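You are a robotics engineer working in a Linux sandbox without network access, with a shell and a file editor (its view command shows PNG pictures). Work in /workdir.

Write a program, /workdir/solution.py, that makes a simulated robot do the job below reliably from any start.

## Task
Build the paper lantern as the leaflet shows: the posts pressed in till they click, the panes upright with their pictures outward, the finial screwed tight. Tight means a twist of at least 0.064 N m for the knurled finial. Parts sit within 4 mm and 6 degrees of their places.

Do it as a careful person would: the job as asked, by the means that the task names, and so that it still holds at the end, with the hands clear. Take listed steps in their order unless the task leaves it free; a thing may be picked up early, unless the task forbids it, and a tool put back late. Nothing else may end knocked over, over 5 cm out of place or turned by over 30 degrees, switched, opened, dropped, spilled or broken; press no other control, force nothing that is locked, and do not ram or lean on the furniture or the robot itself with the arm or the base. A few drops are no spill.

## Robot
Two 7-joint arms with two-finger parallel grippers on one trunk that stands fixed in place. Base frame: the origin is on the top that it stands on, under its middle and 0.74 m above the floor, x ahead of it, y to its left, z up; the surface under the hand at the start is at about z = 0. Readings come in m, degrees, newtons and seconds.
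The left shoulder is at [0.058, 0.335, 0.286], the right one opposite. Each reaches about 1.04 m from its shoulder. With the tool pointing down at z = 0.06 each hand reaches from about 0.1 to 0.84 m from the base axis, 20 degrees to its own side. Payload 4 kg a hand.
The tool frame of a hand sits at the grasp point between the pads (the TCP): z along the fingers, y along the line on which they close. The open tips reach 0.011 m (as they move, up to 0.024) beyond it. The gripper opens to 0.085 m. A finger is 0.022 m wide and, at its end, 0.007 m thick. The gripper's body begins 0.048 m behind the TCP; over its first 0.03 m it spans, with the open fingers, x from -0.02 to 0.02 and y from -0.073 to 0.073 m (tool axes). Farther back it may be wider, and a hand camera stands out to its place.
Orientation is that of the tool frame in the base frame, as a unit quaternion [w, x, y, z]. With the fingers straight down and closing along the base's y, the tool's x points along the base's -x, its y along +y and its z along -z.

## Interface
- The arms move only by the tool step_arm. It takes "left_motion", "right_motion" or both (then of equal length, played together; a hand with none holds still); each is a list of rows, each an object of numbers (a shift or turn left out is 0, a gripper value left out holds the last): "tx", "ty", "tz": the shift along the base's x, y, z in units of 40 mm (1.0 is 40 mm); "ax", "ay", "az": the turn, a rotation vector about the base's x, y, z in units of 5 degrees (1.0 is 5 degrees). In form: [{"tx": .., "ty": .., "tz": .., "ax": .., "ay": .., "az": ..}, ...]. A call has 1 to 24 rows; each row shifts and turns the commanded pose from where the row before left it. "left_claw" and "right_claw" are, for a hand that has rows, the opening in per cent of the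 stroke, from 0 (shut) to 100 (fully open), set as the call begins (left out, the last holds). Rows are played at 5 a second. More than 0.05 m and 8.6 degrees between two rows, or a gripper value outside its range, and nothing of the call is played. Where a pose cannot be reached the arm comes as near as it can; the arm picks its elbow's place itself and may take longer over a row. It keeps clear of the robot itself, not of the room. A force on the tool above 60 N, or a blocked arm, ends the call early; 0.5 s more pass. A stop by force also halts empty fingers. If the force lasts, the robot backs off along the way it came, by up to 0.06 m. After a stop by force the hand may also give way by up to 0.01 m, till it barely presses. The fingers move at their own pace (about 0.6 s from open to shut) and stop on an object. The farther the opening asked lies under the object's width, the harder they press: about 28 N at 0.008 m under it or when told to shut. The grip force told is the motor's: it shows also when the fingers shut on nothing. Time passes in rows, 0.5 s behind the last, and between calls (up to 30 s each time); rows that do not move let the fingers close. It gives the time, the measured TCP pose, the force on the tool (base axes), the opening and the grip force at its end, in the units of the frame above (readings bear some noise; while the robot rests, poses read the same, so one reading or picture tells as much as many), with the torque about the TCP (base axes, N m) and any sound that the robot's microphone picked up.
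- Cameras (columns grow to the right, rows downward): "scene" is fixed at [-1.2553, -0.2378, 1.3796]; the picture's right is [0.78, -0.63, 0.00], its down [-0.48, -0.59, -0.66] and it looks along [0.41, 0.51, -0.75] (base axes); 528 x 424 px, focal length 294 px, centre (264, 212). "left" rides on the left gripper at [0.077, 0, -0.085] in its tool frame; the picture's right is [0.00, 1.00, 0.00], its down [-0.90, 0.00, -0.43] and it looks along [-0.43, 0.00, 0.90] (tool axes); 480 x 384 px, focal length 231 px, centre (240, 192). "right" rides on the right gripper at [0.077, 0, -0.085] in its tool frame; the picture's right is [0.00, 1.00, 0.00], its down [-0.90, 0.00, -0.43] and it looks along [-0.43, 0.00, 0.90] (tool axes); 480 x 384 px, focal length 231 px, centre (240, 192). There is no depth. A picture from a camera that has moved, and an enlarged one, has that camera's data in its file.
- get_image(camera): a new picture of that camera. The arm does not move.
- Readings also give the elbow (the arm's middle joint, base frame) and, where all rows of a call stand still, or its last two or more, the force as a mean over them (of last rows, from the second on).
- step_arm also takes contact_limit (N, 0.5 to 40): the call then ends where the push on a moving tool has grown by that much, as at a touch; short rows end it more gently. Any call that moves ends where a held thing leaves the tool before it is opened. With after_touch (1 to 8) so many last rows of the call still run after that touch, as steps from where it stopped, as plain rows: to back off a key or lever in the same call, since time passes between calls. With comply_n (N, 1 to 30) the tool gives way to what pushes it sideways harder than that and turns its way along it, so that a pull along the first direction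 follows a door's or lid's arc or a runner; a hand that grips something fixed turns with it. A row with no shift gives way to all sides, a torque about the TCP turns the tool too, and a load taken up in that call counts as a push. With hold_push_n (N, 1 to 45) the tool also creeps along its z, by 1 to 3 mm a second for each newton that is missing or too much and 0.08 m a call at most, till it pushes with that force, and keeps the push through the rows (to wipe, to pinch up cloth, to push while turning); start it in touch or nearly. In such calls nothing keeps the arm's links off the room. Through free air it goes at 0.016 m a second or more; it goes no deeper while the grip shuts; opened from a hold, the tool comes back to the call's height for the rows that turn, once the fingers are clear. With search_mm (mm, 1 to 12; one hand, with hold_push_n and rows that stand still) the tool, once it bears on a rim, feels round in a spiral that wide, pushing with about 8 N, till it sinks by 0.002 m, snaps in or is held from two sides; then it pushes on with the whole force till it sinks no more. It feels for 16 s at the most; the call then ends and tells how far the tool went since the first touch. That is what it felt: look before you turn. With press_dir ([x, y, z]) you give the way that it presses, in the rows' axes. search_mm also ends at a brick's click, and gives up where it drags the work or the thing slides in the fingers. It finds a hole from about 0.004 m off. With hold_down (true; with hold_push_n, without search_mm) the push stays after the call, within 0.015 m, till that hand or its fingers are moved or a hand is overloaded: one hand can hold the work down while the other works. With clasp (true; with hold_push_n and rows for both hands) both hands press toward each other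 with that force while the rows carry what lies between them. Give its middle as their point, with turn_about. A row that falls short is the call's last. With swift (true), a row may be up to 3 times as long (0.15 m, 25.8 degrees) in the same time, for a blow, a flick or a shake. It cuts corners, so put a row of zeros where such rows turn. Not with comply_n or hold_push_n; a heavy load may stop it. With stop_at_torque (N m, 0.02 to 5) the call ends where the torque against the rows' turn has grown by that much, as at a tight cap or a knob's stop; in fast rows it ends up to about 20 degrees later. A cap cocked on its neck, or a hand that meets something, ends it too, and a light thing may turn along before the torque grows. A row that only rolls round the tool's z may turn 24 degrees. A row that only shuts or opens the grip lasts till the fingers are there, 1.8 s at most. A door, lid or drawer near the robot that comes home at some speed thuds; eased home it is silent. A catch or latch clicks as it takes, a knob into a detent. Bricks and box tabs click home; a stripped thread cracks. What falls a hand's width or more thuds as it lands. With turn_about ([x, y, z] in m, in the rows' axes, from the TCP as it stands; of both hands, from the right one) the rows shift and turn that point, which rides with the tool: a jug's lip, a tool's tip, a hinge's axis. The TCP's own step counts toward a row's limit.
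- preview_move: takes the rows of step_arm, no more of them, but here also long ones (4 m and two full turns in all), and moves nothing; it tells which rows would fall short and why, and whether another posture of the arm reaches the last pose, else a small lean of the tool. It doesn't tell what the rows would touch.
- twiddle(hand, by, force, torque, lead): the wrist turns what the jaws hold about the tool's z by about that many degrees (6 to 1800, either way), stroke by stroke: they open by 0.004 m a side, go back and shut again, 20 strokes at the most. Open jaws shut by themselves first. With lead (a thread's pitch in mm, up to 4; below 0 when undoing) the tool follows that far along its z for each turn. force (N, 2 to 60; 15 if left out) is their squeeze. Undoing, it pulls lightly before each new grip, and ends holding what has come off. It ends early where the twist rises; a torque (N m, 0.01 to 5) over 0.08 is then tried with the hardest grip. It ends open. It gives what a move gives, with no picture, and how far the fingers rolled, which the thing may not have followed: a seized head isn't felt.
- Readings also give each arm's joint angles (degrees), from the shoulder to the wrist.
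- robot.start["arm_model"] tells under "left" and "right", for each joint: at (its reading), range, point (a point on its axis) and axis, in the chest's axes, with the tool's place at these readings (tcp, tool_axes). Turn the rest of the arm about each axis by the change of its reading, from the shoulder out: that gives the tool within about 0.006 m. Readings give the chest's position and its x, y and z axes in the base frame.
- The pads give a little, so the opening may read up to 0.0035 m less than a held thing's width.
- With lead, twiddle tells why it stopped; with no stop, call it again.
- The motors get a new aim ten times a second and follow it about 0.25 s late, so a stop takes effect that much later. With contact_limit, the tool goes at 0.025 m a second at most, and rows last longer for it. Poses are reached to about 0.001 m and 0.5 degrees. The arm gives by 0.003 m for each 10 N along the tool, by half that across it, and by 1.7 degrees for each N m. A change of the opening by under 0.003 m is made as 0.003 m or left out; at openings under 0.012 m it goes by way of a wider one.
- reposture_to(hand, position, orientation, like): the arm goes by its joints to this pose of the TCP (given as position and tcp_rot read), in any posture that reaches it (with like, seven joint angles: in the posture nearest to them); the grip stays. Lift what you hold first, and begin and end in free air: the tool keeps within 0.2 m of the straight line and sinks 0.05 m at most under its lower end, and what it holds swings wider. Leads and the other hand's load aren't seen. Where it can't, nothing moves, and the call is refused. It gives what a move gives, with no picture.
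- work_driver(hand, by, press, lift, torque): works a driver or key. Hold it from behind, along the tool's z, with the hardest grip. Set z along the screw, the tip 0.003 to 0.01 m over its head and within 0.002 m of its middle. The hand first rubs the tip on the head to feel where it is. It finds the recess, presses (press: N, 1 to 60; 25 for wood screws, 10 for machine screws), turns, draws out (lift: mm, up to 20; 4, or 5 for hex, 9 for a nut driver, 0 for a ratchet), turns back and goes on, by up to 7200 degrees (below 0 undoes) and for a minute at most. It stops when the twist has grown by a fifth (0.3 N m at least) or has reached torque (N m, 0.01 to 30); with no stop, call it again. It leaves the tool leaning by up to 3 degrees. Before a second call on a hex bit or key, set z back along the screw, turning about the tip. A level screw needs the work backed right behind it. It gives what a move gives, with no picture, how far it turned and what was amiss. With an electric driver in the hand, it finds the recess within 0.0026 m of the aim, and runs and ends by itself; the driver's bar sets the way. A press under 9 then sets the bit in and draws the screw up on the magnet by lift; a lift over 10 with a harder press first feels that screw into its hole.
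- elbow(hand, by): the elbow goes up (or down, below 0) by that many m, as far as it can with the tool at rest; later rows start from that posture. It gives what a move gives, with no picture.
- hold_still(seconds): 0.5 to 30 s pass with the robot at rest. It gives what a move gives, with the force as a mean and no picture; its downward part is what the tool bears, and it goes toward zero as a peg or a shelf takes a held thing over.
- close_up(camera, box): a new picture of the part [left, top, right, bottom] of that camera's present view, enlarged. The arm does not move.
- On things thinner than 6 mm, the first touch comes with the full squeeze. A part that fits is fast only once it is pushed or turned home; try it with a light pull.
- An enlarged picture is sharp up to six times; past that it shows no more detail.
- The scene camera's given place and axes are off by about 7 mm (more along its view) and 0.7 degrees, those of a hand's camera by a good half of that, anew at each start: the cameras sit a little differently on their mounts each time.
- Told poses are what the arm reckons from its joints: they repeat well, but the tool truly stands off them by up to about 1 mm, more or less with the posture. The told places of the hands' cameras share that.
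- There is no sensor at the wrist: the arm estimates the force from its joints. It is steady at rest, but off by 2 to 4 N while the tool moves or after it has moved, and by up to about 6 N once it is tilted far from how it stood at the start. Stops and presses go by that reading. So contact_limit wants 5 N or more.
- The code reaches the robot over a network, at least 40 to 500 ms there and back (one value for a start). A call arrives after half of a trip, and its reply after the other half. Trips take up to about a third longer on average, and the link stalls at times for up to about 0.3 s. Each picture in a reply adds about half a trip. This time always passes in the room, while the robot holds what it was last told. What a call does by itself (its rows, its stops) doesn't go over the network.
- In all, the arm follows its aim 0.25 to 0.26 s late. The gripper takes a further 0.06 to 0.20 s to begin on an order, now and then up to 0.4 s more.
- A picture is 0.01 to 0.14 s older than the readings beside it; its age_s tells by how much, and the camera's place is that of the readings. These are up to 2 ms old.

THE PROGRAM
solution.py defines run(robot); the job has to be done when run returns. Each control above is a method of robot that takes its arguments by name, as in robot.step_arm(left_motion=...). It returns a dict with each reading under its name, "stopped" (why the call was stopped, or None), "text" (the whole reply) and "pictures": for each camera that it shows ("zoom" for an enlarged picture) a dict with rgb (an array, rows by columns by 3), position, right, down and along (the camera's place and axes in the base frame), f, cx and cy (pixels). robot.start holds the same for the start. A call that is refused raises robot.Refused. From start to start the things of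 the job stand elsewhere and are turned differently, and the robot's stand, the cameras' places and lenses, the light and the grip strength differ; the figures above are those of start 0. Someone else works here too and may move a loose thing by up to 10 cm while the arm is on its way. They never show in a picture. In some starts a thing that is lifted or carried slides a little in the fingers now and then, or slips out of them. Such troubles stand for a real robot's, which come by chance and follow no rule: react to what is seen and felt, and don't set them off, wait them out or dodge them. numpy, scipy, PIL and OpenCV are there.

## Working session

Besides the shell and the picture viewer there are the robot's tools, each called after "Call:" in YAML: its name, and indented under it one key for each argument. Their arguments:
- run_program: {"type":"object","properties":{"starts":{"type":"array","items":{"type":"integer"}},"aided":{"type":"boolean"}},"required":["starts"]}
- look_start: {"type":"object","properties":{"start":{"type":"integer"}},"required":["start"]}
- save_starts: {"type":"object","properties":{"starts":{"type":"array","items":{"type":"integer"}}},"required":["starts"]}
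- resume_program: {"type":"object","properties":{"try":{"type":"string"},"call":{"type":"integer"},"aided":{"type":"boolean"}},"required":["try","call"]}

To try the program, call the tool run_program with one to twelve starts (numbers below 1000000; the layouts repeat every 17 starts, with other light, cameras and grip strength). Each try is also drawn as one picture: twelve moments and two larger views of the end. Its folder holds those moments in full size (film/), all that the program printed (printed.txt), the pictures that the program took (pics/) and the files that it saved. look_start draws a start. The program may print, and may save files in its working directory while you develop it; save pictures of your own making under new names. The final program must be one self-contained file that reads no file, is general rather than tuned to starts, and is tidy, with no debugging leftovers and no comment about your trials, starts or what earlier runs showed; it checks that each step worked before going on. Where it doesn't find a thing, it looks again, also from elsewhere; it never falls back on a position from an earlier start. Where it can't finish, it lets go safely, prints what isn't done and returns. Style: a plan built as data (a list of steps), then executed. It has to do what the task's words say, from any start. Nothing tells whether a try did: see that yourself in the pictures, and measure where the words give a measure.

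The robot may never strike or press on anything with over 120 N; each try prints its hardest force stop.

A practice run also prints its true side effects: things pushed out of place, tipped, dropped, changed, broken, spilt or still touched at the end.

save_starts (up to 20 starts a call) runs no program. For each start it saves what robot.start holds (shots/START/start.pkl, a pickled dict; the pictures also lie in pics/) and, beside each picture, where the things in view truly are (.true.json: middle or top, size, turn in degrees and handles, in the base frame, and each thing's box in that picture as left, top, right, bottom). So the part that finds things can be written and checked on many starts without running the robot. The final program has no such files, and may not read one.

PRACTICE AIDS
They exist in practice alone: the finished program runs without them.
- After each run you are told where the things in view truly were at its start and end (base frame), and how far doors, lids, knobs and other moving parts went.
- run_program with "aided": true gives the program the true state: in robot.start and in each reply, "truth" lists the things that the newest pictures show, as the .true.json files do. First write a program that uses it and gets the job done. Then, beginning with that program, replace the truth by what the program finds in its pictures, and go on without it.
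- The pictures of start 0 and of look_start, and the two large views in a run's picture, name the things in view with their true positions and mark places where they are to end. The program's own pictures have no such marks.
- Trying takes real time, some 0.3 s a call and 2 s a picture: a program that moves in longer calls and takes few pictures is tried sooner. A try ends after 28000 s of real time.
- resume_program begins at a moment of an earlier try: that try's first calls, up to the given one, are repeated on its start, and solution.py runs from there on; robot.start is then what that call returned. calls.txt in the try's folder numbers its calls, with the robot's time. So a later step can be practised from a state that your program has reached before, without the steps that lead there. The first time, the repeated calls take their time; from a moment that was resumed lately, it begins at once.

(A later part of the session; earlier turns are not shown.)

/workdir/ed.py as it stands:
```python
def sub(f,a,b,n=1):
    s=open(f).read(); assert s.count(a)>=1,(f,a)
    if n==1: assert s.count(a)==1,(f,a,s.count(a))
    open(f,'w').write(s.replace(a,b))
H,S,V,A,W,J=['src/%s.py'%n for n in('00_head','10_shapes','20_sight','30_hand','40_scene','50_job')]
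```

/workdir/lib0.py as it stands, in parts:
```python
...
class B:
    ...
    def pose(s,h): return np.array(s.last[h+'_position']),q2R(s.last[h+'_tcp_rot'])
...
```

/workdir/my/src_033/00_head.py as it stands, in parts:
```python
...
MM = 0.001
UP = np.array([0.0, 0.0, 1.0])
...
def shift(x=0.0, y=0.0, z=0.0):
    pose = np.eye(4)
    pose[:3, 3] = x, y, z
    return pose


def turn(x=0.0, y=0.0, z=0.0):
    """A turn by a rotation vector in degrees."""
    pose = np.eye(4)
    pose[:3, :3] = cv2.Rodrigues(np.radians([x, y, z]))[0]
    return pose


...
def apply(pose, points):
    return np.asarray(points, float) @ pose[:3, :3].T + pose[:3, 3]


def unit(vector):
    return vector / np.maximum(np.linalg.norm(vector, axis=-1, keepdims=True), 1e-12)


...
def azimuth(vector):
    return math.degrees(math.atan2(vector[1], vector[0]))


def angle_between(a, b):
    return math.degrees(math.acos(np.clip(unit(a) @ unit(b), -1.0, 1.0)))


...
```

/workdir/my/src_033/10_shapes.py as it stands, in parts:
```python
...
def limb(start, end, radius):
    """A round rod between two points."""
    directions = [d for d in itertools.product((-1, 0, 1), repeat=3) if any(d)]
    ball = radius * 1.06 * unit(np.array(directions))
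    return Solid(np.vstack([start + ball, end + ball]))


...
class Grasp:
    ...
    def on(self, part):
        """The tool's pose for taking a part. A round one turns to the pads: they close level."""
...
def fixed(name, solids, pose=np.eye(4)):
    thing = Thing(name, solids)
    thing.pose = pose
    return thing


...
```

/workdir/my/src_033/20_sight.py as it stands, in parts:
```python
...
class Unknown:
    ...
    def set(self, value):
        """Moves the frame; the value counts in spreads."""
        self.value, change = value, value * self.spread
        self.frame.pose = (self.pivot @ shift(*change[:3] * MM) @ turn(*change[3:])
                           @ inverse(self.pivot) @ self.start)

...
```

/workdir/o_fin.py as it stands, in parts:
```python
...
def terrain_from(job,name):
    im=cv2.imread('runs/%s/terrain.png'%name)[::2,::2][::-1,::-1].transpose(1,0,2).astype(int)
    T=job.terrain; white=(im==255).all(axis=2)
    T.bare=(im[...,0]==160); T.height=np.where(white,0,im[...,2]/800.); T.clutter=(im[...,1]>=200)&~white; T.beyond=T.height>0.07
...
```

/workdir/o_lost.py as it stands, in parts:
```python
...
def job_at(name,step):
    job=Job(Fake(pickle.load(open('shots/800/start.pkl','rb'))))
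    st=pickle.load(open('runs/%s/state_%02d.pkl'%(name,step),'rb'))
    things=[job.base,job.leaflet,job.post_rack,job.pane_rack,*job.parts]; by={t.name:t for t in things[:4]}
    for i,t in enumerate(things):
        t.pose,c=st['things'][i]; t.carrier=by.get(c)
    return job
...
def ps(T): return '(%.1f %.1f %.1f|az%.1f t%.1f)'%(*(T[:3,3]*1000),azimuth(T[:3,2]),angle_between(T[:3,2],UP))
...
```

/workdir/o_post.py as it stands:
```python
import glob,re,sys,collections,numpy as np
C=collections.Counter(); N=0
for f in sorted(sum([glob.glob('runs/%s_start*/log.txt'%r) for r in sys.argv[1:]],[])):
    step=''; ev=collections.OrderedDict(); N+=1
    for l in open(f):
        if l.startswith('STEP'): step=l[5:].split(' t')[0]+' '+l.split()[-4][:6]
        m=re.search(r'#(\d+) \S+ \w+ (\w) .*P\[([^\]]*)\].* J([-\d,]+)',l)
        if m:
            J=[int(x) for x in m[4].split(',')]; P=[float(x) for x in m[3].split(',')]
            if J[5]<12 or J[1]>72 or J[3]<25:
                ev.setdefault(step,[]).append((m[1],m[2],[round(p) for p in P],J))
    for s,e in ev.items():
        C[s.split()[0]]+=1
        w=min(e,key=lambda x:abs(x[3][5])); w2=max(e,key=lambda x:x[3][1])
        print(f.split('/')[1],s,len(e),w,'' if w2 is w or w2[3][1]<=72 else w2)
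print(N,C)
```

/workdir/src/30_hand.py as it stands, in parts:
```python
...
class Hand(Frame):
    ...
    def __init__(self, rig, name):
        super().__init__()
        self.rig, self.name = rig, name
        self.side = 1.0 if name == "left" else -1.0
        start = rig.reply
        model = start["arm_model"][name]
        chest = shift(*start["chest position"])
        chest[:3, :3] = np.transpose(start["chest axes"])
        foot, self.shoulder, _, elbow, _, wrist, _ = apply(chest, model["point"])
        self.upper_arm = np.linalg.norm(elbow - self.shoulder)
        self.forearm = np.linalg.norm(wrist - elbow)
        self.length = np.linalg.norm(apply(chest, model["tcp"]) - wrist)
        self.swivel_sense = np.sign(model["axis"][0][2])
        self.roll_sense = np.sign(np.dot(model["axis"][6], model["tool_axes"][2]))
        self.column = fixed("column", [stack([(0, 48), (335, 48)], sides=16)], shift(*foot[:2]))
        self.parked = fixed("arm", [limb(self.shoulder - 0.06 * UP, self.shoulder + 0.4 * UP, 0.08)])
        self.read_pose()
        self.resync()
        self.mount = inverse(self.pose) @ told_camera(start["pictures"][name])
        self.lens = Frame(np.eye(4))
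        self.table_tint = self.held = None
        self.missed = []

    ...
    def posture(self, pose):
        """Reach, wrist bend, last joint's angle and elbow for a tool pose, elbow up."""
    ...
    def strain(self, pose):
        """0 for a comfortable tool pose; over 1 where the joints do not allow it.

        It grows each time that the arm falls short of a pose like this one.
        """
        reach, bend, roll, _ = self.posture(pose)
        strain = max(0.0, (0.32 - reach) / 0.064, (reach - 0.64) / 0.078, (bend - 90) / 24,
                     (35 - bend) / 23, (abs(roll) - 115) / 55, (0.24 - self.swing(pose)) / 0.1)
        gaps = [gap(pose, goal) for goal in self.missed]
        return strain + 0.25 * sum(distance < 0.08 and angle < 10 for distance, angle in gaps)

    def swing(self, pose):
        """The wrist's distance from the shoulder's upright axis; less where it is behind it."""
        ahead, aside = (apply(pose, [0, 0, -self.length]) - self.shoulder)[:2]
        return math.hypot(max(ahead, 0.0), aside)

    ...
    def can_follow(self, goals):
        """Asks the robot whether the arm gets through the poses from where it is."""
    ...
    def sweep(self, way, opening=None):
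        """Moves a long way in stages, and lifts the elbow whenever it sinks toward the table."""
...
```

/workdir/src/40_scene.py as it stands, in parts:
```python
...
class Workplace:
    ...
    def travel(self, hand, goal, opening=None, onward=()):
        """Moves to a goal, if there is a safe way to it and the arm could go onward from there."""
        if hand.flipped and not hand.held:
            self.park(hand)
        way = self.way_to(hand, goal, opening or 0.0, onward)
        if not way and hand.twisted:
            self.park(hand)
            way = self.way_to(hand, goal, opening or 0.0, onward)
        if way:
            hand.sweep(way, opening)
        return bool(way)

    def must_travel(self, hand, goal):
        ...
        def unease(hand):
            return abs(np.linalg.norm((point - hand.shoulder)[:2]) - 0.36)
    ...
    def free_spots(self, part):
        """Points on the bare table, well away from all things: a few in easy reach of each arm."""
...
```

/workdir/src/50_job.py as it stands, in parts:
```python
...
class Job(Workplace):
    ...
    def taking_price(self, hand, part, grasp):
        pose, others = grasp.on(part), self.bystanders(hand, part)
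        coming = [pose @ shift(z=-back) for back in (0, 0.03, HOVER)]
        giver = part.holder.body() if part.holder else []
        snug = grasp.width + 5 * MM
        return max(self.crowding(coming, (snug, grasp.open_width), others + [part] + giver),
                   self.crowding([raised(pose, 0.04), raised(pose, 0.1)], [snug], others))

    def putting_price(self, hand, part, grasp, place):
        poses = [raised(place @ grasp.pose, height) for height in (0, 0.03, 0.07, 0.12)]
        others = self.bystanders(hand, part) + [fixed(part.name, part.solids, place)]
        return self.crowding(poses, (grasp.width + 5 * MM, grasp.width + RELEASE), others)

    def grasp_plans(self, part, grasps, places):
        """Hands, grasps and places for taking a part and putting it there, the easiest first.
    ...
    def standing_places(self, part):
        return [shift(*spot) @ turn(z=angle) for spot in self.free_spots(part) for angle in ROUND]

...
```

```bash
cd /workdir; for s in 256 242 238 244; do echo == $s; awk '/STEP standing the fin/{f=1} /STEP standing clear/{f=0} f' runs/034_start$s/log.txt | grep -v "search\|fit0\|home_in\|preview\|step . n[124] " | sed 's/F\[[^]]*\] //; s/{.left_claw[^}]*}//; s/{.right_claw[^}]*}//; s/.hand.: .[a-z]*., //' | cut -c1-170; done | head -150
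```

```text
== 256
STEP standing the finial up t119 call 70
      #72 t122.3 step r n11  P[284.7, -234.9, 297.0] w85.3/0 J31,-3,9,112,-1,77,-9 
      #73 t125.2 step r n11  P[341.6, -457.8, 378.7] w85.3/0 J6,-1,31,94,0,87,-31 
      #74 t127.0 step r n6  P[369.9, -569.6, 419.4] w85.3/0 J-2,11,44,76,-6,94,-44 
      #76 t130.8 step l n13  P[439.0, 171.9, 118.6] w85.3/0 J15,30,-16,108,18,47,-122 
      #79 t133.9 step l n9  P[438.2, 170.3, 119.7] w85.3/0 J1,30,-34,112,31,42,-67 
      #80 t135.5 step l n5  P[436.9, 168.1, 119.4] w85.3/0 J-9,33,-45,113,36,43,-38 
  > stand_aside finial t136
   TROUBLE t136 no hand can take the finial where it is
  > lay_aside finial t136
   grasp finial left pick (431.1 176.4 30.1|y-133.6 t180.0) strain 0.31 place (387.9 620.0 29.8|y-0.0 t180.0) strain 0.14 cpu0.3
      #83 t148.6 step l n11  P[432.8, 173.1, 106.7] w46.4/0 J-18,46,-64,110,50,56,27 
      #84 t150.4 step l n6  P[430.4, 176.1, 99.8] w46.4/0 J-20,52,-71,110,57,63,58 
      #86 t151.9 step l n3  P[430.3, 176.8, 75.3] w46.4/0 J-19,55,-69,112,60,60,55 
      #87 t154.6 step l n10 {'contact_limit': 9.0} P[431.0, 176.7, 30.4] w46.4/0 J-16,58,-63,114,66,56,52 
      #91 t158.4 step l n5  P[431.1, 176.6, 60.0] w23.6/35 J-18,56,-67,112,62,59,54 
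      #93 t161.1 step l n9  P[416.0, 324.4, 140.2] w23.6/35 J-46,40,-71,116,46,59,40 
      #94 t164.4 step l n13  P[387.8, 620.1, 140.7] w23.6/35 J-73,38,-49,101,34,57,11 
      #95 t165.6 step l n3  P[388.2, 618.8, 69.8] w23.6/35 J-69,44,-43,106,41,47,5 
      #96 t169.0 step l n14 {'contact_limit': 10.0} P[388.3, 619.0, 30.6] w23.6/35 J-67,48,-39,107,44,42,2 
      #98 t172.7 step l n5  P[387.8, 619.2, 78.2] w38.4/0 J-69,43,-43,105,39,48,6 
      #103 t177.8 step l n9  P[382.5, 621.2, 119.6] w85.3/0 J-60,31,-27,109,25,41,-48 
      #104 t179.7 step l n5  P[382.8, 622.2, 119.4] w85.3/0 J-51,30,-17,107,20,44,-78 
  > stand_aside finial t180
   grasp finial left pick (368.5 613.7 26.2|y179.6 t135.0) strain 0.33 place (470.0 -295.7 27.3|y-90.0 t135.0) strain 0.18 cpu1.8
      #107 t185.4 step l n9  P[340.4, 616.9, 90.5] w46.4/0 J-88,38,-30,117,-21,32,-71 
      #108 t187.0 step l n5  P[319.3, 614.4, 75.5] w46.4/0 J-121,59,-58,135,-38,-3,-57 
      #109 t192.2 elbo l n0 {'by': 0.1} P[319.2, 614.3, 75.5] w46.4/0 J-113,51,-44,135,80,-12,-176 
      #111 t193.7 step l n3  P[337.8, 612.5, 57.7] w46.4/0 J-105,52,-37,136,61,-18,-160 
      #112 t196.1 step l n9 {'contact_limit': 9.0} P[369.1, 615.4, 24.5] w46.4/0 J-96,56,-32,134,50,-24,-150 
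      #117 t200.8 step l n5  P[368.7, 613.9, 56.3] w23.6/34 J-100,52,-38,134,52,-18,-155 
      #119 t208.3 step l n8  P[394.1, 387.0, 135.8] w23.6/35 J-61,37,-82,140,-98,-50,-103 
      #120 t213.7 step l n24  P[408.6, 264.3, 136.0] w23.6/35 J-38,76,-102,108,-118,-95,82 
      #121 t217.9 step l n24  P[416.0, 183.5, 136.0] w23.6/35 J-14,88,-117,110,-103,-118,175 
      #122 t219.1 step l n3  P[426.3, 92.5, 136.1] w23.6/35 J-11,82,-108,100,-106,-101,173 
   TROUBLE t219 the left hand does not get to where it should
      #124 t221.9 step l n6  P[427.4, 91.8, 197.2] w23.6/35 J-10,76,-112,95,-111,-105,174 
  > put_away left t222
      #130 t225.4 step l n7  P[417.4, 181.3, 175.1] w23.6/35 J-22,69,-104,108,-115,-96,138 
      #131 t228.0 elbo l n0 {'by': 0.2} P[417.6, 181.2, 175.9] w23.6/35 J-17,32,-58,108,-148,-58,173 
      #132 t230.8 step l n11  P[398.1, 358.6, 130.9] w23.6/34 J-41,27,-48,120,-151,-44,123 
      #133 t233.8 step l n11  P[379.6, 537.1, 87.9] w23.6/35 J-51,31,-25,116,-158,-37,81 
      #134 t236.2 step l n9  P[370.5, 625.5, 65.9] w23.6/34 J-92,48,-49,112,-156,-31,64 
      #136 t239.3 elbo l n0 {'by': 0.1} P[370.7, 625.8, 66.1] w23.6/35 J-108,64,-56,110,-172,-32,93 
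      #137 t242.7 step l n14 {'contact_limit': 10.0} P[370.4, 625.7, 26.7] w23.6/34 J-110,75,-62,110,-151,-32,78 
      #139 t246.4 step l n5  P[370.2, 625.7, 74.0] w38.4/0 J-112,70,-67,110,-153,-36,75 
      #141 t249.3 step l n9  P[371.0, 588.9, 304.7] w38.4/0 J-92,40,-81,85,-154,-86,83 
      #142 t250.9 step l n5  P[370.0, 570.4, 420.3] w38.4/0 J-85,30,-88,73,-147,-103,96 
   TROUBLE t251 reposture_to was refused: it found no way there; nothing moved
      #144 t267.7 repo l n0 {'position': [0.37, 0.5710553398859404, 0.42], 'orientation': [-0.0123407149398269, 0.7069990853988242, 0.7069990853988243, 0.0123407149398269
      #146 t270.5 step l n9  P[359.0, 639.4, 113.6] w85.3/0 J-48,31,9,106,-23,47,-67 
      #149 t273.6 step l n9  P[394.4, 635.7, 114.2] w85.3/0 J-49,39,-4,90,-3,62,-26 
      #150 t275.2 step l n5  P[411.1, 634.1, 114.0] w85.3/0 J-48,42,-11,85,8,66,-6 
  > stand_aside finial t275
   grasp finial left pick (377.7 631.4 28.9|y149.5 t150.0) strain 0.00 place (450.0 -362.5 23.1|y-90.0 t120.0) strain 0.45 cpu1.8
      #153 t280.5 step l n7  P[389.7, 639.7, 129.3] w46.4/0 J-51,41,-4,84,-6,71,-26 
      #154 t283.3 step l n11  P[346.9, 649.4, 129.8] w46.4/0 J-68,33,2,108,-40,53,-52 
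      #158 t286.7 step l n6  P[317.8, 688.8, 295.7] w85.3/0 J-46,19,13,86,-4,76,-82 
      #161 t289.6 step l n9  P[409.5, 684.8, 295.4] w85.3/0 J-46,27,-1,73,0,80,-28 
      #162 t291.3 step l n5  P[455.9, 682.6, 295.3] w85.3/0 J-46,32,-8,66,4,82,-1 
   track036 t291 finial 0.83 (347.6 668.0 10.8|y144.9 t89.7) [357. 681.  11.] r0.22 views 2 call 163 cpu1.5 true [([0.357, 0.681, 0.012], 90)]
      #165 t295.2 step l n6  P[356.2, 676.2, 118.2] w85.3/0 J-56,30,-8,106,5,40,6 
      #168 t298.3 step l n9  P[354.4, 679.6, 118.2] w85.3/0 J-38,31,14,103,-4,44,-54 
      #169 t299.9 step l n5  P[354.3, 681.3, 118.8] w85.3/0 J-31,34,24,100,-11,49,-82 
   TROUBLE t300 no hand can take the finial where it is
  > lay_aside finial t300
   grasp finial left pick (352.1 674.8 30.0|y55.2 t180.0) strain 0.07 place (456.8 264.0 29.8|y-150.0 t180.0) strain 0.45 cpu0.2
      #172 t309.3 step l n13  P[352.6, 674.7, 99.9] w46.4/0 J-52,34,-4,102,3,44,-8 
      #174 t310.8 step l n3  P[352.1, 674.0, 75.6] w46.4/0 J-52,36,-3,103,3,40,-8 
      #175 t313.4 step l n10 {'contact_limit': 9.0} P[352.7, 674.6, 30.5] w46.4/0 J-52,42,-3,105,3,34,-8 
      #179 t317.3 step l n5  P[352.5, 674.6, 60.5] w22.8/34 J-52,38,-3,104,2,38,-8 
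      #181 t319.8 step l n8  P[374.0, 592.2, 141.1] w22.8/35 J-52,26,-16,108,10,47,17 
      #182 t322.6 step l n11  P[414.6, 427.9, 139.8] w22.8/35 J-45,27,-40,114,23,47,60 
      #183 t325.5 step l n11  P[457.2, 264.6, 140.7] w22.8/35 J-29,38,-58,108,39,56,103 
      #184 t326.7 step l n3  P[456.3, 263.9, 69.2] w22.8/35 J-24,45,-51,112,48,47,96 
      #185 t330.1 step l n14 {'contact_limit': 10.0} P[457.5, 264.4, 30.0] w22.8/35 J-21,48,-46,114,53,42,92 
      #187 t333.8 step l n5  P[457.0, 264.0, 78.0] w38.0/0 J-25,44,-52,112,47,48,97 
      #189 t335.9 step l n5  P[433.8, 237.4, 113.2] w85.3/0 J-6,32,-40,116,45,49,56 
      #192 t339.3 step l n11  P[446.6, 252.4, 117.7] w85.3/0 J-10,30,-30,111,22,45,21 
      #193 t341.1 step l n6  P[452.7, 260.1, 119.4] w85.3/0 J-8,26,-22,116,15,36,-4 
  > stand_aside finial t341
   grasp finial right pick (441.0 253.3 26.1|y29.9 t135.0) strain 0.36 place (387.1 -377.7 27.3|y60.0 t135.0) strain 0.00 cpu2.1
      #196 t347.2 step l n11  P[397.9, 467.1, 319.4] w85.3/0 J-25,6,-4,98,2,74,-33 
      #197 t349.1 step l n6  P[370.6, 570.7, 419.3] w85.3/0 J-32,10,6,75,0,94,-52 
      #199 t352.4 step r n11  P[384.7, -169.9, 267.5] w46.0/0 J42,5,-4,114,27,58,-90 
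      #200 t355.3 step r n11  P[397.5, 228.2, 115.0] w46.0/0 J73,44,2,101,93,27,-126 
      #203 t357.9 step r n3  P[413.7, 237.1, 58.4] w46.4/0 J72,51,2,99,104,27,-137 
      #204 t360.6 step r n10 {'contact_limit': 9.0} P[441.7, 252.7, 26.1] w46.0/0 J69,57,2,93,106,26,-138 
      #209 t365.4 step r n5  P[440.4, 253.8, 56.2] w23.2/34 J70,53,3,93,97,24,-129 
      #211 t368.1 step r n8  P[422.7, 43.4, 136.6] w23.2/34 J13,42,-54,102,53,47,-51 
      #212 t370.9 step r n11  P[386.9, -377.8, 136.9] w23.2/35 J-12,52,-50,102,50,96,-1 
      #213 t372.1 step r n3  P[386.7, -377.6, 66.8] w23.2/35 J-10,60,-46,103,55,90,-6 
      #214 t374.1 elbo r n0 {'by': 0.1} P[386.4, -377.9, 67.3] w23.2/34 J10,49,-12,104,38,72,12 
      #215 t377.6 step r n14 {'contact_limit': 10.0} P[388.5, -377.8, 27.3] w23.2/35 J10,54,-11,103,39,68,10 
      #217 t381.4 step r n5  P[388.2, -377.6, 83.3] w38.0/0 J10,47,-12,104,37,74,14 
      #219 t383.5 step r n5  P[396.3, -351.5, 116.4] w85.3/0 J-12,27,-23,117,26,49,31 
      #222 t386.5 step r n9  P[408.7, -392.7, 116.3] w85.3/0 J-16,30,-9,108,6,54,-3 
      #223 t388.1 step r n5  P[415.4, -412.5, 116.3] w85.3/0 J-19,30,-2,108,-4,53,-20 
== 242
STEP standing the finial up t122 call 73
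      #75 t125.5 step r n11  P[360.3, -476.4, 350.9] w85.1/0 J-20,5,8,94,-2,84,-25 
      #76 t127.3 step r n6  P[370.2, -571.0, 419.8] w85.1/0 J-24,10,16,75,-1,94,-50 
      #78 t131.1 step l n11  P[332.0, 367.9, 345.7] w85.1/0 J-24,-7,-14,105,-1,78,-7 
      #79 t134.0 step l n11  P[293.6, 166.1, 272.2] w85.1/0 J-0,-2,-32,116,-3,63,24 
      #80 t136.8 step l n11  P[170.3, 19.0, 199.1] w85.1/0 J26,16,-50,117,11,51,46 
      #81 t139.7 step l n11  P[48.7, -128.5, 124.7] w85.1/0 J55,47,-56,96,38,60,78 
      #84 t143.1 step l n9  P[49.1, -134.6, 125.2] w85.1/0 J64,37,-38,101,26,47,21 
      #85 t144.8 step l n5  P[49.0, -137.1, 125.2] w85.1/0 J72,33,-27,102,20,44,-9 
  > stand_aside finial t145
   TROUBLE t145 no hand can take the finial where it is
  > lay_aside finial t145
   grasp finial left pick (57.0 -125.1 30.0|y-56.3 t180.0) strain 0.02 place (366.1 186.8 29.8|y-60.0 t180.0) strain 0.68 cpu0.2
      #88 t154.9 step l n7  P[57.2, -125.3, 99.7] w46.4/0 J81,35,-14,102,11,45,-44 
      #90 t156.5 step l n3  P[57.8, -124.7, 75.1] w46.4/0 J82,37,-13,103,12,41,-45 
      #91 t159.1 step l n10 {'contact_limit': 9.0} P[57.6, -124.5, 30.1] w46.4/0 J83,42,-11,104,14,34,-46 
      #95 t163.1 step l n5  P[57.0, -124.5, 60.5] w23.0/37 J82,39,-13,103,12,39,-45 
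      #97 t166.0 step l n9  P[212.0, 31.4, 189.7] w23.0/37 J51,13,-14,116,4,52,-9 
      #98 t168.5 step l n9  P[365.7, 187.2, 69.2] w23.0/37 J23,28,-3,126,3,26,32 
      #99 t172.0 step l n14 {'contact_limit': 10.0} P[366.7, 186.1, 29.9] w23.0/37 J23,34,-2,127,4,19,31 
      #101 t175.5 step l n5  P[366.5, 186.1, 78.7] w38.4/0 J22,26,-4,125,3,29,32 
      #103 t177.5 step l n3  P[382.1, 149.3, 120.3] w85.1/0 J35,30,2,107,6,54,23 
      #106 t180.7 step l n9  P[392.2, 187.1, 119.7] w85.1/0 J28,29,14,108,-14,55,-13 
      #107 t182.3 step l n5  P[396.1, 204.8, 119.4] w85.1/0 J27,28,20,113,-23,52,-32 
  > stand_aside finial t182
   grasp finial right pick (377.7 170.4 26.0|y120.7 t135.0) strain 0.35 place (480.0 -505.7 27.3|y90.0 t135.0) strain 0.00 cpu3.1
      #110 t189.9 step l n11  P[370.0, 570.4, 420.7] w85.1/0 J2,12,51,76,-8,95,-43 
      #112 t193.0 step r n11  P[380.9, -337.3, 305.2] w46.1/0 J-2,-8,-6,116,7,57,-27 
      #113 t196.1 step r n11  P[392.1, -104.5, 190.4] w46.1/0 J-5,10,-33,133,-34,12,56 
      #114 t199.0 step r n11  P[403.3, 128.7, 75.1] w46.1/0 J6,63,-45,88,-9,38,97 
      #115 t201.4 elbo r n0 {'by': 0.1} P[403.0, 128.6, 75.2] w46.1/0 J23,54,-14,89,-47,49,125 
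      #117 t203.0 step r n3  P[393.5, 140.6, 58.0] w46.4/0 J23,56,-15,90,-49,45,127 
      #118 t205.6 step r n10 {'contact_limit': 9.0} P[377.1, 169.4, 25.5] w46.1/0 J27,60,-16,89,-52,41,128 
      #122 t209.6 step r n5  P[377.7, 168.8, 56.1] w22.7/37 J27,56,-15,89,-50,44,125 
      #124 t212.2 step r n8  P[412.0, -56.5, 135.8] w22.7/36 J32,29,6,105,-25,47,101 
      #125 t215.2 step r n11  P[479.5, -505.3, 135.9] w22.7/37 J38,46,50,112,21,35,73 
      #126 t216.5 step r n3  P[479.9, -506.0, 67.4] w22.7/37 J36,55,46,113,20,28,68 
      #127 t220.0 step r n14 {'contact_limit': 10.0} P[480.0, -505.5, 28.7] w22.7/37 J35,60,44,112,18,24,65 
      #129 t224.0 step r n5  P[479.7, -505.4, 82.5] w38.1/0 J36,52,46,113,21,30,68 
      #131 t226.3 step r n6  P[489.9, -484.1, 111.4] w85.1/0 J2,34,20,103,1,44,94 
      #134 t229.9 step r n11  P[487.5, -512.1, 115.2] w85.1/0 J-2,36,32,99,-23,52,57 
      #135 t231.7 step r n6  P[486.0, -526.4, 117.6] w85.1/0 J1,35,39,104,-32,46,34 
== 238
STEP standing the finial up t108 call 65
      #67 t111.6 step r n9  P[227.7, -149.3, 175.4] w85.3/0 J25,14,-34,123,14,58,12 
      #70 t115.4 step r n11  P[199.9, -203.4, 186.3] w85.3/0 J11,-7,-28,137,-4,48,111 
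      #71 t117.4 step r n6  P[186.2, -231.8, 192.0] w85.3/0 J14,-8,-16,138,-6,55,154 
  > stand_aside finial t117
   TROUBLE t117 no hand can take the finial where it is
  > lay_aside finial t117
```

```bash
cd /workdir; grep -B1 -A2 "elbo" runs/034_start2{38,39,44,50}/log.txt | grep -v "fit0\|search" | sed 's/F\[[^]]*\] //; s/{.left_claw[^}]*}//; s/{.right_claw[^}]*}//; s/.hand.: .[a-z]*., //; s/runs.034_start//; s/.log.txt.  *//' | cut -c1-150; python3 o_post.py 034 | cut -c1-200
```

```text
238#80 t145.5 step l n10  P[212.6, -229.3, 102.2] w46.3/0 J-80,-60,-118,72,-52,76,-31 
238#81 t148.0 elbo l n0 {'by': 0.1} P[212.7, -229.2, 102.4] w46.3/0 J-99,-48,-163,73,-15,61,-53 
238#83 t149.8 step l n3  P[210.8, -229.4, 77.1] w46.3/0 J-95,-51,-156,74,-22,59,-49 
--
238#113 t200.3 step l n9  P[460.2, 187.1, 63.6] w22.8/45 J-112,-57,-111,107,-48,53,129 
238#114 t203.5 elbo l n0 {'by': 0.1} P[459.9, 186.9, 63.8] w22.8/45 J-142,-38,-164,108,9,37,78 
238#115 t205.2 step l n5  P[453.0, 217.5, 68.0] w22.8/45 J-110,-52,-140,112,24,35,58 
238#116 t209.3 step l n15 {'contact_limit': 10.0} P[452.5, 217.8, 28.3] w22.8/45 J-110,-58,-141,112,23,30,56 stopped in row 15 (left hand): the force 
--
239#36 t72.3 step l n5  P[275.1, 81.3, 145.2] w85.1/0 J-2,62,-98,120,62,83,21 
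239#37 t76.0 elbo l n0 {'by': 0.2} P[274.6, 81.8, 145.2] w85.1/0 J27,19,-28,121,13,43,78 
239#40 t79.4 step l n6  P[286.1, 46.0, 198.9] w85.1/0 J35,16,-20,110,7,54,41 
--
239#59 t113.9 step r n11  P[259.0, 67.9, 198.5] w85.1/0 J21,60,-93,94,60,90,104 
239#60 t117.2 elbo r n0 {'by': 0.2} P[259.0, 68.2, 198.7] w85.1/0 J46,27,-26,95,13,61,145 
--
244#39 t75.5 step l n11  P[209.4, 81.2, 200.1] w85.2/0 J7,64,-114,121,55,95,85 
244#40 t79.2 elbo l n0 {'by': 0.2} P[209.5, 81.1, 200.2] w85.2/0 J13,11,-53,121,12,53,148 
--
244#84 t169.9 step l n9  P[390.0, 42.2, 170.3] w46.3/0 J19,62,-64,67,42,107,-23 
244#85 t172.6 elbo l n0 {'by': 0.1} P[390.3, 42.2, 170.2] w46.3/0 J35,49,-19,68,15,96,-1 
244#86 t174.2 step l n3  P[390.9, 41.6, 89.8] w46.3/0 J35,55,-18,72,17,86,-2 
--
244#96 t190.6 step l n9  P[450.6, -432.3, 99.0] w23.5/27 J30,80,-58,61,32,10,35 
244#97 t195.9 elbo l n0 {'by': 0.1} P[450.3, -432.4, 99.1] w23.5/28 J43,69,-20,62,-76,21,114 
244#98 t197.2 step l n2  P[448.8, -432.6, 62.7] w23.5/28 J42,73,-24,61,-81,20,123 
244#99 t200.8 step l n14 {'contact_limit': 10.0} P[452.0, -432.2, 23.0] w23.5/28 J41,78,-25,59,-82,20,127 
034_start239 standing up 2 ('137', 'l', [436, -361, 23], [97, 76, 43, 76, 85, 12, -148]) 
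034_start244 standing up 8 ('96', 'l', [451, -432, 99], [30, 80, -58, 61, 32, 10, 35]) 
034_start250 standing up 5 ('82', 'r', [401, 96, 76], [-82, -52, -132, 118, 0, -8, -57]) 
034_start256 standing up 24 ('108', 'l', [319, 614, 76], [-121, 59, -58, 135, -38, -3, -57]) ('121', 'l', [416, 184, 136], [-14, 88, -117, 110, -103, -118, 175])
6 Counter({'standing': 4})
```

```bash
cd /workdir; cat o_fin.py | head -40; cat o_fin2.py | head -40
```

```text
from o_lost import *
def terrain_from(job,name):
    im=cv2.imread('runs/%s/terrain.png'%name)[::2,::2][::-1,::-1].transpose(1,0,2).astype(int)
    T=job.terrain; white=(im==255).all(axis=2)
    T.bare=(im[...,0]==160); T.height=np.where(white,0,im[...,2]/800.); T.clutter=(im[...,1]>=200)&~white; T.beyond=T.height>0.07
if __name__=='__main__':
    job=job_at('027_start209',4); terrain_from(job,'027_start209'); f=job.finial
    print(np.round(job.free_spots(f),2).tolist())
    f.pose=shift(.3988,.5243,.0118)@turn(z=119.9)@turn(y=90)
    print(ps(f.pose), f.middle)
    for hand in job.rig.hands[:1]:
        for g in f.grasps:
            p=g.on(f); u=job.unease(hand,p)
            if u<math.inf and abs(p[2,1])<.1:
                t=job.taking_price(hand,f,g)
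                if angle_between(p[:3,2],-UP)>25: print(ps(p),'cam z %.2f'%p[2,0],g.price,'%.2f'%u,t,np.round([clearance(p,g.open_width,[o])[0]*1000 for o in (job.terrain,f)],1))
    for p in job.lying_places(f): print(ps(p))
from o_fin import *
job=job_at('027_start214',16); terrain_from(job,'027_start214'); f=job.finial
job.base.solids.append(placed(job.roof.solids[0], job.roof.pose))
for t in job.known(): 
    if t.carrier is None: print(t.name,np.round(t.middle,3))
f.pose=shift(.4705,.0258,.0116)@turn(z=-177.5)@turn(y=90)
for hand in job.rig.hands:
    for g in f.grasps:
        p=g.on(f); u=job.unease(hand,p)
        if u<math.inf and abs(p[2,1])<.3 and angle_between(p[:3,2],-UP)<35 and g.price==.4:
            t=job.taking_price(hand,f,g)
            cl={getattr(o,'name','terr'):min(clearance(q,g.open_width,[o])[0] for q in [p,p@shift(z=-.03),p@shift(z=-.07),raised(p,.04),raised(p,.1)])*1000 for o in job.bystanders(hand,f)}
            print(hand.name,ps(p),'camaz %.0f'%azimuth(p[:3,0]),'%.2f'%u,t,{k:round(v,1) for k,v in cl.items() if v<0})
```

```bash
cd /workdir; cat > o_up.py <<'E'
from o_fin import *
def wristvec(hand,pose):
    wrist=apply(pose,[0,0,-hand.length]); _,bend,roll,elbow=hand.posture(pose)
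    f=unit(wrist-elbow); across=unit(np.cross(UP,wrist-hand.shoulder)); inward=np.cross(across,f)
    return bend,math.degrees(math.atan2(pose[:3,2]@across,pose[:3,2]@inward)),roll
def show(job,n=8):
    f=job.finial; seen=set(); k=0
    for hand,g,place in job.grasp_plans(f,f.grasps,job.standing_places(f)):
        a,b=g.on(f),place@g.pose
        key=(hand.name,round(angle_between(a[:3,2],-UP)),tuple(np.round(place[:2,3],2)))
        if key in seen: continue
        seen.add(key)
        price=g.price+job.unease(hand,a)+job.unease(hand,b)+job.taking_price(hand,f,g)+job.putting_price(hand,f,g,place)
        print('  %.2f'%price,hand.name,'pick t%.0f'%key[1],'b%.0f J5 %.0f r%.0f'%wristvec(hand,a),'| place',np.round(place[:2,3],2),'az%.0f t%.0f'%(azimuth(b[:3,2]),angle_between(b[:3,2],-UP)),'b%.0f J5 %.0f r%.0f'%wristvec(hand,b))
        k+=1
        if k>=n: break
if __name__=='__main__':
  for name in sys.argv[1:]:
    job=job_at(name,4); terrain_from(job,name); f=job.finial
    L=open('runs/%s/log.txt'%name).read().split('STEP standing the fin')[1]
    m=re.findall(r'finial (0\.\d+) \((\S+) (\S+) (\S+)\|y(\S+) t90',L.split('  > ')[0])[-1]
    f.pose=shift(*np.array(m[1:4],float)*MM)@turn(z=float(m[4]))@turn(y=90)
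    print(name,ps(f.pose),np.round(np.array(job.free_spots(f))[:,:2],2).tolist()); show(job)
E
python3 o_up.py 033_start252 033_start249 031_start244 031_start235 033_start248
```

```text
033_start252 (124.1 -191.3 11.7|az49.7 t90.0) [[0.38, 0.18], [0.38, 0.52], [0.45, 0.17], [0.34, 0.46], [0.43, -0.48], [0.36, -0.48], [0.5, -0.48], [0.45, -0.41]]
  4.16 left pick t30 b29 J5 -70 r-51 | place [ 0.45 -0.41] az-90 t60 b36 J5 -109 r135
  4.20 left pick t30 b29 J5 -70 r-51 | place [ 0.43 -0.48] az-90 t60 b30 J5 -101 r122
  4.30 right pick t30 b40 J5 6 r-2 | place [ 0.5  -0.48] az-90 t60 b66 J5 -65 r-163
  4.42 left pick t45 b43 J5 -92 r160 | place [0.38 0.52] az-60 t45 b57 J5 -45 r-19
  4.40 right pick t30 b40 J5 6 r-2 | place [ 0.36 -0.48] az-150 t60 b87 J5 -26 r-165
  4.42 left pick t45 b43 J5 -92 r160 | place [0.34 0.46] az-90 t45 b63 J5 -29 r-15
  4.60 left pick t45 b43 J5 -92 r160 | place [0.45 0.17] az90 t45 b75 J5 31 r26
  4.68 right pick t30 b40 J5 6 r-2 | place [0.45 0.17] az90 t60 b54 J5 112 r166
033_start249 (452.2 21.5 11.8|az-176.7 t90.0) [[0.43, 0.16], [0.38, 0.52], [0.34, 0.46], [0.36, 0.59], [0.47, -0.51], [0.4, -0.52], [0.54, -0.5], [0.44, -0.06]]
  4.58 left pick t30 b26 J5 84 r40 | place [ 0.4  -0.52] az-90 t60 b26 J5 -97 r115
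  4.72 left pick t30 b26 J5 84 r40 | place [0.43 0.16] az90 t60 b91 J5 33 r-158
  4.79 right pick t30 b24 J5 -83 r46 | place [ 0.4  -0.52] az-150 t60 b92 J5 -29 r-160
  5.11 left pick t30 b26 J5 84 r40 | place [ 0.47 -0.51] az-90 t60 b31 J5 -80 r98
  5.48 left pick t30 b26 J5 84 r40 | place [ 0.44 -0.06] az60 t60 b102 J5 43 r-138
031_start244 (356.4 89.1 12.0|az-53.4 t90.0) [[0.37, 0.22], [0.33, 0.57], [0.4, 0.14], [0.29, 0.51], [0.46, -0.45], [0.39, -0.46], [0.53, -0.45], [0.32, -0.46]]
  4.58 left pick t30 b72 J5 5 r7 | place [ 0.39 -0.46] az-90 t60 b31 J5 -116 r137
  4.67 left pick t30 b72 J5 5 r7 | place [ 0.46 -0.45] az-90 t60 b33 J5 -100 r123
  4.73 left pick t30 b72 J5 5 r7 | place [ 0.32 -0.46] az-90 t60 b32 J5 -132 r151
  5.03 right pick t30 b44 J5 46 r-51 | place [0.4  0.14] az-0 t60 b60 J5 -85 r-158
  5.09 left pick t30 b72 J5 5 r7 | place [ 0.53 -0.45] az-30 t60 b35 J5 84 r-106
  5.46 left pick t30 b72 J5 5 r7 | place [0.4  0.14] az90 t60 b92 J5 30 r-160
031_start235 (124.2 -191.8 11.8|az49.6 t90.0) [[0.38, 0.18], [0.38, 0.52], [0.34, 0.46], [0.45, 0.16], [0.43, -0.49], [0.36, -0.49], [0.5, -0.48], [0.44, -0.42]]
  4.17 left pick t30 b29 J5 -70 r-51 | place [ 0.44 -0.42] az-90 t60 b35 J5 -110 r135
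  4.27 left pick t30 b29 J5 -70 r-51 | place [ 0.43 -0.49] az-90 t60 b30 J5 -98 r118
  4.30 left pick t45 b43 J5 -92 r160 | place [0.38 0.52] az-60 t45 b57 J5 -45 r-19
  4.30 left pick t45 b43 J5 -92 r160 | place [0.34 0.46] az-90 t45 b63 J5 -29 r-15
  4.39 right pick t30 b40 J5 6 r-2 | place [ 0.36 -0.49] az-150 t60 b86 J5 -27 r-165
  4.57 left pick t45 b43 J5 -92 r160 | place [0.38 0.18] az120 t45 b82 J5 15 r13
  4.63 left pick t45 b43 J5 -92 r160 | place [0.45 0.16] az90 t45 b76 J5 30 r26
  4.59 right pick t30 b40 J5 6 r-2 | place [ 0.5  -0.48] az-90 t60 b66 J5 -65 r-163
033_start248 (147.6 79.3 11.9|az-10.7 t90.0) [[0.39, 0.18], [0.38, 0.53], [0.34, 0.47], [0.36, 0.6], [0.42, -0.52], [0.35, -0.52], [0.49, -0.52], [0.44, -0.09]]
  4.19 right pick t45 b63 J5 43 r154 | place [ 0.49 -0.52] az-90 t45 b50 J5 -67 r24
  4.19 right pick t45 b63 J5 43 r154 | place [ 0.35 -0.52] az-120 t45 b54 J5 -48 r15
  4.21 right pick t45 b63 J5 43 r154 | place [ 0.42 -0.52] az-120 t45 b61 J5 -43 r24
  4.34 right pick t45 b63 J5 43 r154 | place [0.39 0.18] az120 t45 b52 J5 63 r-47
  4.58 right pick t30 b49 J5 38 r-36 | place [0.34 0.47] az90 t60 b30 J5 126 r145
  4.72 left pick t30 b46 J5 -25 r-16 | place [ 0.35 -0.52] az-90 t60 b25 J5 -112 r128
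  4.79 right pick t30 b49 J5 38 r-36 | place [ 0.35 -0.52] az-150 t60 b84 J5 -30 r-164
  4.88 left pick t30 b46 J5 -25 r-16 | place [ 0.42 -0.52] az-90 t60 b27 J5 -91 r109
```

```bash
cd /workdir; cat > e.py <<'E'
from ed import *
sub(A,'''        self.parked = fixed("arm", [limb(self.shoulder - 0.06 * UP, self.shoulder + 0.4 * UP, 0.08)])
''','''        self.parked = fixed("arm", [limb(self.shoulder, self.shoulder + 0.4 * UP, 0.075)])
''')
sub(A,'''        reach, bend, roll, _ = self.posture(pose)
        strain = max(0.0, (0.32 - reach) / 0.064, (reach - 0.64) / 0.078, (bend - 90) / 24,
                     (35 - bend) / 23, (abs(roll) - 115) / 55, (0.24 - self.swing(pose)) / 0.1)
''','''        reach, bend, roll, elbow = self.posture(pose)
        strain = max(0.0, (0.32 - reach) / 0.064, (reach - 0.64) / 0.078, (bend - 90) / 24,
                     (35 - bend * self.crook(pose, elbow)) / 23, (abs(roll) - 115) / 55,
                     (0.24 - self.swing(pose)) / 0.1)
''')
sub(A,'''    def swing(self, pose):
''','''    def crook(self, pose, elbow):
        """How much a wrist's bend counts: fully downward, partly sideways and not at all upward."""
        x, y, z = unit(apply(pose, [0, 0, -self.length]) - elbow)
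        downward, sideways = np.array([[x * z, y * z, z * z - 1], [-y, x, 0]]) @ pose[:3, 2]
        return math.hypot(max(downward, 0), 0.7 * sideways) / (math.hypot(downward, sideways) + 1e-9)

    def swing(self, pose):
''')
sub(W,'''            hand.sweep(way, opening)
        return bool(way)
''','''            hand.sweep(way, opening)
        return bool(way) and (not onward or hand.can_follow(onward))
''')
E
python3 e.py; awk 'length>100' src/*.py;  python3 o_up.py 033_start252 033_start249 031_start244 031_start235 033_start248 | grep -A4 start
```

```text
        return math.hypot(max(downward, 0), 0.7 * sideways) / (math.hypot(downward, sideways) + 1e-9)
033_start252 (124.1 -191.3 11.7|az49.7 t90.0) [[0.38, 0.18], [0.38, 0.52], [0.45, 0.17], [0.34, 0.46], [0.43, -0.48], [0.36, -0.48], [0.5, -0.48], [0.45, -0.41]]
  4.30 right pick t30 b40 J5 6 r-2 | place [ 0.5  -0.48] az-90 t60 b66 J5 -65 r-163
  4.42 left pick t45 b43 J5 -92 r160 | place [0.38 0.52] az-60 t45 b57 J5 -45 r-19
  4.40 right pick t30 b40 J5 6 r-2 | place [ 0.36 -0.48] az-150 t60 b87 J5 -26 r-165
  4.42 left pick t45 b43 J5 -92 r160 | place [0.34 0.46] az-90 t45 b63 J5 -29 r-15
--
033_start249 (452.2 21.5 11.8|az-176.7 t90.0) [[0.43, 0.16], [0.38, 0.52], [0.34, 0.46], [0.36, 0.59], [0.47, -0.51], [0.4, -0.52], [0.54, -0.5], [0.44, -0.06]]
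  5.05 left pick t30 b26 J5 84 r40 | place [0.43 0.16] az90 t60 b91 J5 33 r-158
  5.11 right pick t30 b24 J5 -83 r46 | place [ 0.4  -0.52] az-150 t60 b92 J5 -29 r-160
  5.24 left pick t30 b26 J5 84 r40 | place [ 0.4  -0.52] az-90 t60 b26 J5 -97 r115
  5.44 left pick t30 b26 J5 84 r40 | place [ 0.47 -0.51] az-90 t60 b31 J5 -80 r98
--
031_start244 (356.4 89.1 12.0|az-53.4 t90.0) [[0.37, 0.22], [0.33, 0.57], [0.4, 0.14], [0.29, 0.51], [0.46, -0.45], [0.39, -0.46], [0.53, -0.45], [0.32, -0.46]]
  4.75 left pick t30 b72 J5 5 r7 | place [ 0.46 -0.45] az-30 t60 b39 J5 88 r-115
  4.85 left pick t30 b72 J5 5 r7 | place [ 0.39 -0.46] az-90 t60 b31 J5 -116 r137
  4.89 left pick t30 b72 J5 5 r7 | place [ 0.32 -0.46] az-90 t60 b32 J5 -132 r151
  5.03 right pick t30 b44 J5 46 r-51 | place [0.4  0.14] az-0 t60 b60 J5 -85 r-158
--
031_start235 (124.2 -191.8 11.8|az49.6 t90.0) [[0.38, 0.18], [0.38, 0.52], [0.34, 0.46], [0.45, 0.16], [0.43, -0.49], [0.36, -0.49], [0.5, -0.48], [0.44, -0.42]]
  4.30 left pick t45 b43 J5 -92 r160 | place [0.38 0.52] az-60 t45 b57 J5 -45 r-19
  4.30 left pick t45 b43 J5 -92 r160 | place [0.34 0.46] az-90 t45 b63 J5 -29 r-15
  4.39 right pick t30 b40 J5 6 r-2 | place [ 0.36 -0.49] az-150 t60 b86 J5 -27 r-165
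  4.57 left pick t45 b43 J5 -92 r160 | place [0.38 0.18] az120 t45 b82 J5 15 r13
--
033_start248 (147.6 79.3 11.9|az-10.7 t90.0) [[0.39, 0.18], [0.38, 0.53], [0.34, 0.47], [0.36, 0.6], [0.42, -0.52], [0.35, -0.52], [0.49, -0.52], [0.44, -0.09]]
  4.19 right pick t45 b63 J5 43 r154 | place [ 0.49 -0.52] az-90 t45 b50 J5 -67 r24
  4.19 right pick t45 b63 J5 43 r154 | place [ 0.35 -0.52] az-120 t45 b54 J5 -48 r15
  4.21 right pick t45 b63 J5 43 r154 | place [ 0.42 -0.52] az-120 t45 b61 J5 -43 r24
  4.34 right pick t45 b63 J5 43 r154 | place [0.39 0.18] az120 t45 b52 J5 63 r-47
```

```bash
cd /workdir; cat > e.py <<'E'
from ed import *
sub(A,'''        downward, sideways = np.array([[x * z, y * z, z * z - 1], [-y, x, 0]]) @ pose[:3, 2]
        return math.hypot(max(downward, 0), 0.7 * sideways) / (math.hypot(downward, sideways) + 1e-9)
''','''        down, aside = unit(np.array([[x * z, y * z, z * z - 1], [-y, x, 0]]) @ pose[:3, 2])
        return math.hypot(max(down, 0.0), 0.7 * aside)
''')
E
python3 e.py; awk 'length>100' src/*.py; python3 o_up.py 033_start252 | head -3; cat o_chain.py | head -70; cat o_feas.py | head -50
```

```text
033_start252 (124.1 -191.3 11.7|az49.7 t90.0) [[0.38, 0.18], [0.38, 0.52], [0.45, 0.17], [0.34, 0.46], [0.43, -0.48], [0.36, -0.48], [0.5, -0.48], [0.45, -0.41]]
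  4.30 right pick t30 b40 J5 6 r-2 | place [ 0.5  -0.48] az-90 t60 b66 J5 -65 r-163
  4.42 left pick t45 b43 J5 -92 r160 | place [0.38 0.52] az-60 t45 b57 J5 -45 r-19
import sys; sys.argv,args=sys.argv[:1],sys.argv[1:]
from o_feas import *
import time,os,collections
from multiprocessing import Pool
def one(i):
    rng=np.random.default_rng(i); job,T=job_for(i%17); f=job.finial if args[0]=='f' else job.tea_light
    from o_fin import terrain_from
    terrain_from(job,[d[5:-12] for d in sorted(glob.glob('runs/*/terrain.png')) if int(d.split('start')[1][:-12])%17==i%17][-1])
    key='knurled finial' if args[0]=='f' else 'battery tea light'
    if key not in T: return
    c,r=np.array(T[key][0]['centre']),.12
    for _ in range(500):
        a=rng.uniform(0,6.283); d=r*np.sqrt(rng.random()); k=rng.integers(1,3)
        P=shift(c[0]+d*np.cos(a),c[1]+d*np.sin(a))@turn(z=rng.uniform(0,360))@f.rests[k]
        if job.terrain.distance(apply(P,f.corners)).min()>-.001 and min(o.distance(apply(P,f.corners)).min() for o in job.known(f)+job.rig.stand)>0 and P[0,3]>0.02: f.pose=P; break
    out=str(k)+':'; t0=time.time()
    for _ in range(5):
        if f.upright: break
        for tag,g,pl in (('S',lambda:f.grasps,lambda:job.standing_places(f)),('L',lambda:f.grasps,lambda:job.lying_places(f)),('F',f.rough_grasps,lambda:[s@f.grounded(f.world) for s in job.other_places(f)])):
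            p=next(job.grasp_plans(f,g(),pl()),None)
            if p: f.pose=p[2]; out+=tag; break
        else: out+='-'+'D'*bool(next(job.drag_plans(f),None)); break
    return out
with Pool() as p: R=[r for r in p.map(one,range(int(args[1])),1) if r]
print(sorted(collections.Counter(R).items()))
# offline: which parts have a grasp plan in which layout
import glob,pickle,sys,numpy as np,json
exec(''.join(open(f).read() for f in sorted(glob.glob('src/*.py'))))
def truth(s):
    T={}
    def add(t):
        k=(t['name'],)
        for u in T.get(t['name'],[]):
            if np.linalg.norm(np.subtract(u['centre'],t['centre']))<.01: return
        T.setdefault(t['name'],[]).append(t)
    for d in glob.glob('shots/*'):
        if int(d.split('/')[1])%17==s:
            for f in glob.glob(d+'/pics/*.true.json'):
                for t in json.load(open(f))['things']: add(t)
    for f in glob.glob('runs/*_start*/truth.pkl'):
        if int(f.split('start')[1].split('/')[0])%17==s:
            for name,h in pickle.load(open(f,'rb')).items():
                if h and min(h)<30 and (name not in T or 'post'in name):
                    for n in h:
                        if n<30:
                            for t in h[n]: add(t)
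    return T
class Fake:
    class Refused(Exception): pass
    def __init__(s,start): s.start=start
def job_for(s):
    job=Job(Fake(pickle.load(open('shots/%d/start.pkl'%s,'rb')))); T=truth(s)
    def P(t,off=0): return shift(*t['centre'][:2])@turn(z=t['yaw']+off)
    job.base.pose=P(T['lantern base'][0],90)
    job.leaflet.pose=P(min(T['leaflet'],key=lambda t:abs(t['centre'][1])),90)
    for name,thing,off in(('pane rack',job.pane_rack,90),('post rack',job.post_rack,0),('lantern roof',job.roof,0),('battery tea light',job.tea_light,0)):
        if name in T: thing.pose=P(T[name][0],off)
    for parts,rack,slots in job.racks():
        if rack.pose is None:
            ts=[t for k in T for t in T[k] if (k.endswith(' pane') if rack is job.pane_rack else k=='grooved post')]
            if len(ts)==4: rack.pose=shift(*np.mean([t['centre'][:2] for t in ts],0))@turn(z=ts[0]['yaw']+(90 if rack is job.pane_rack else 0))
            else: print('no',rack.name); continue
        for p,sl in zip(parts,slots): p.pose,p.carrier=sl,rack
    return job,T
if __name__=='__main__':
  for s in map(int,sys.argv[1:] or range(17)):
    job,T=job_for(s); out=[]
    def best(part,place,turns):
        r=next(job.grasp_plans(part,part.grasps,[job.base.world@place@turn(z=a) for a in turns]),None); r=r and (r[0],r[1].pose,r[2])
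        return '----' if r is None else '%s%02d%s'%(r[0].name[0],angle_between((part.world@r[1])[:3,2],-UP),'^' if max(r[0].strain(part.world@r[1]),r[0].strain(r[2]@r[1]))>.75 else ' ')
    for i,p in enumerate(job.posts):
        if p.pose is not None: out.append(best(p,SOCKETS[i],SQUARE)); p.pose,p.carrier=SOCKETS[i],job.base
    print(s,'posts',*out,'tea',job.tea_light.pose is not None and best(job.tea_light,TEA_LIGHT_PLACE,ROUND),'roof',best(job.roof,ROOF_PLACE,SQUARE))
    for p in job.panes.values():
        if p.pose is None: continue
```

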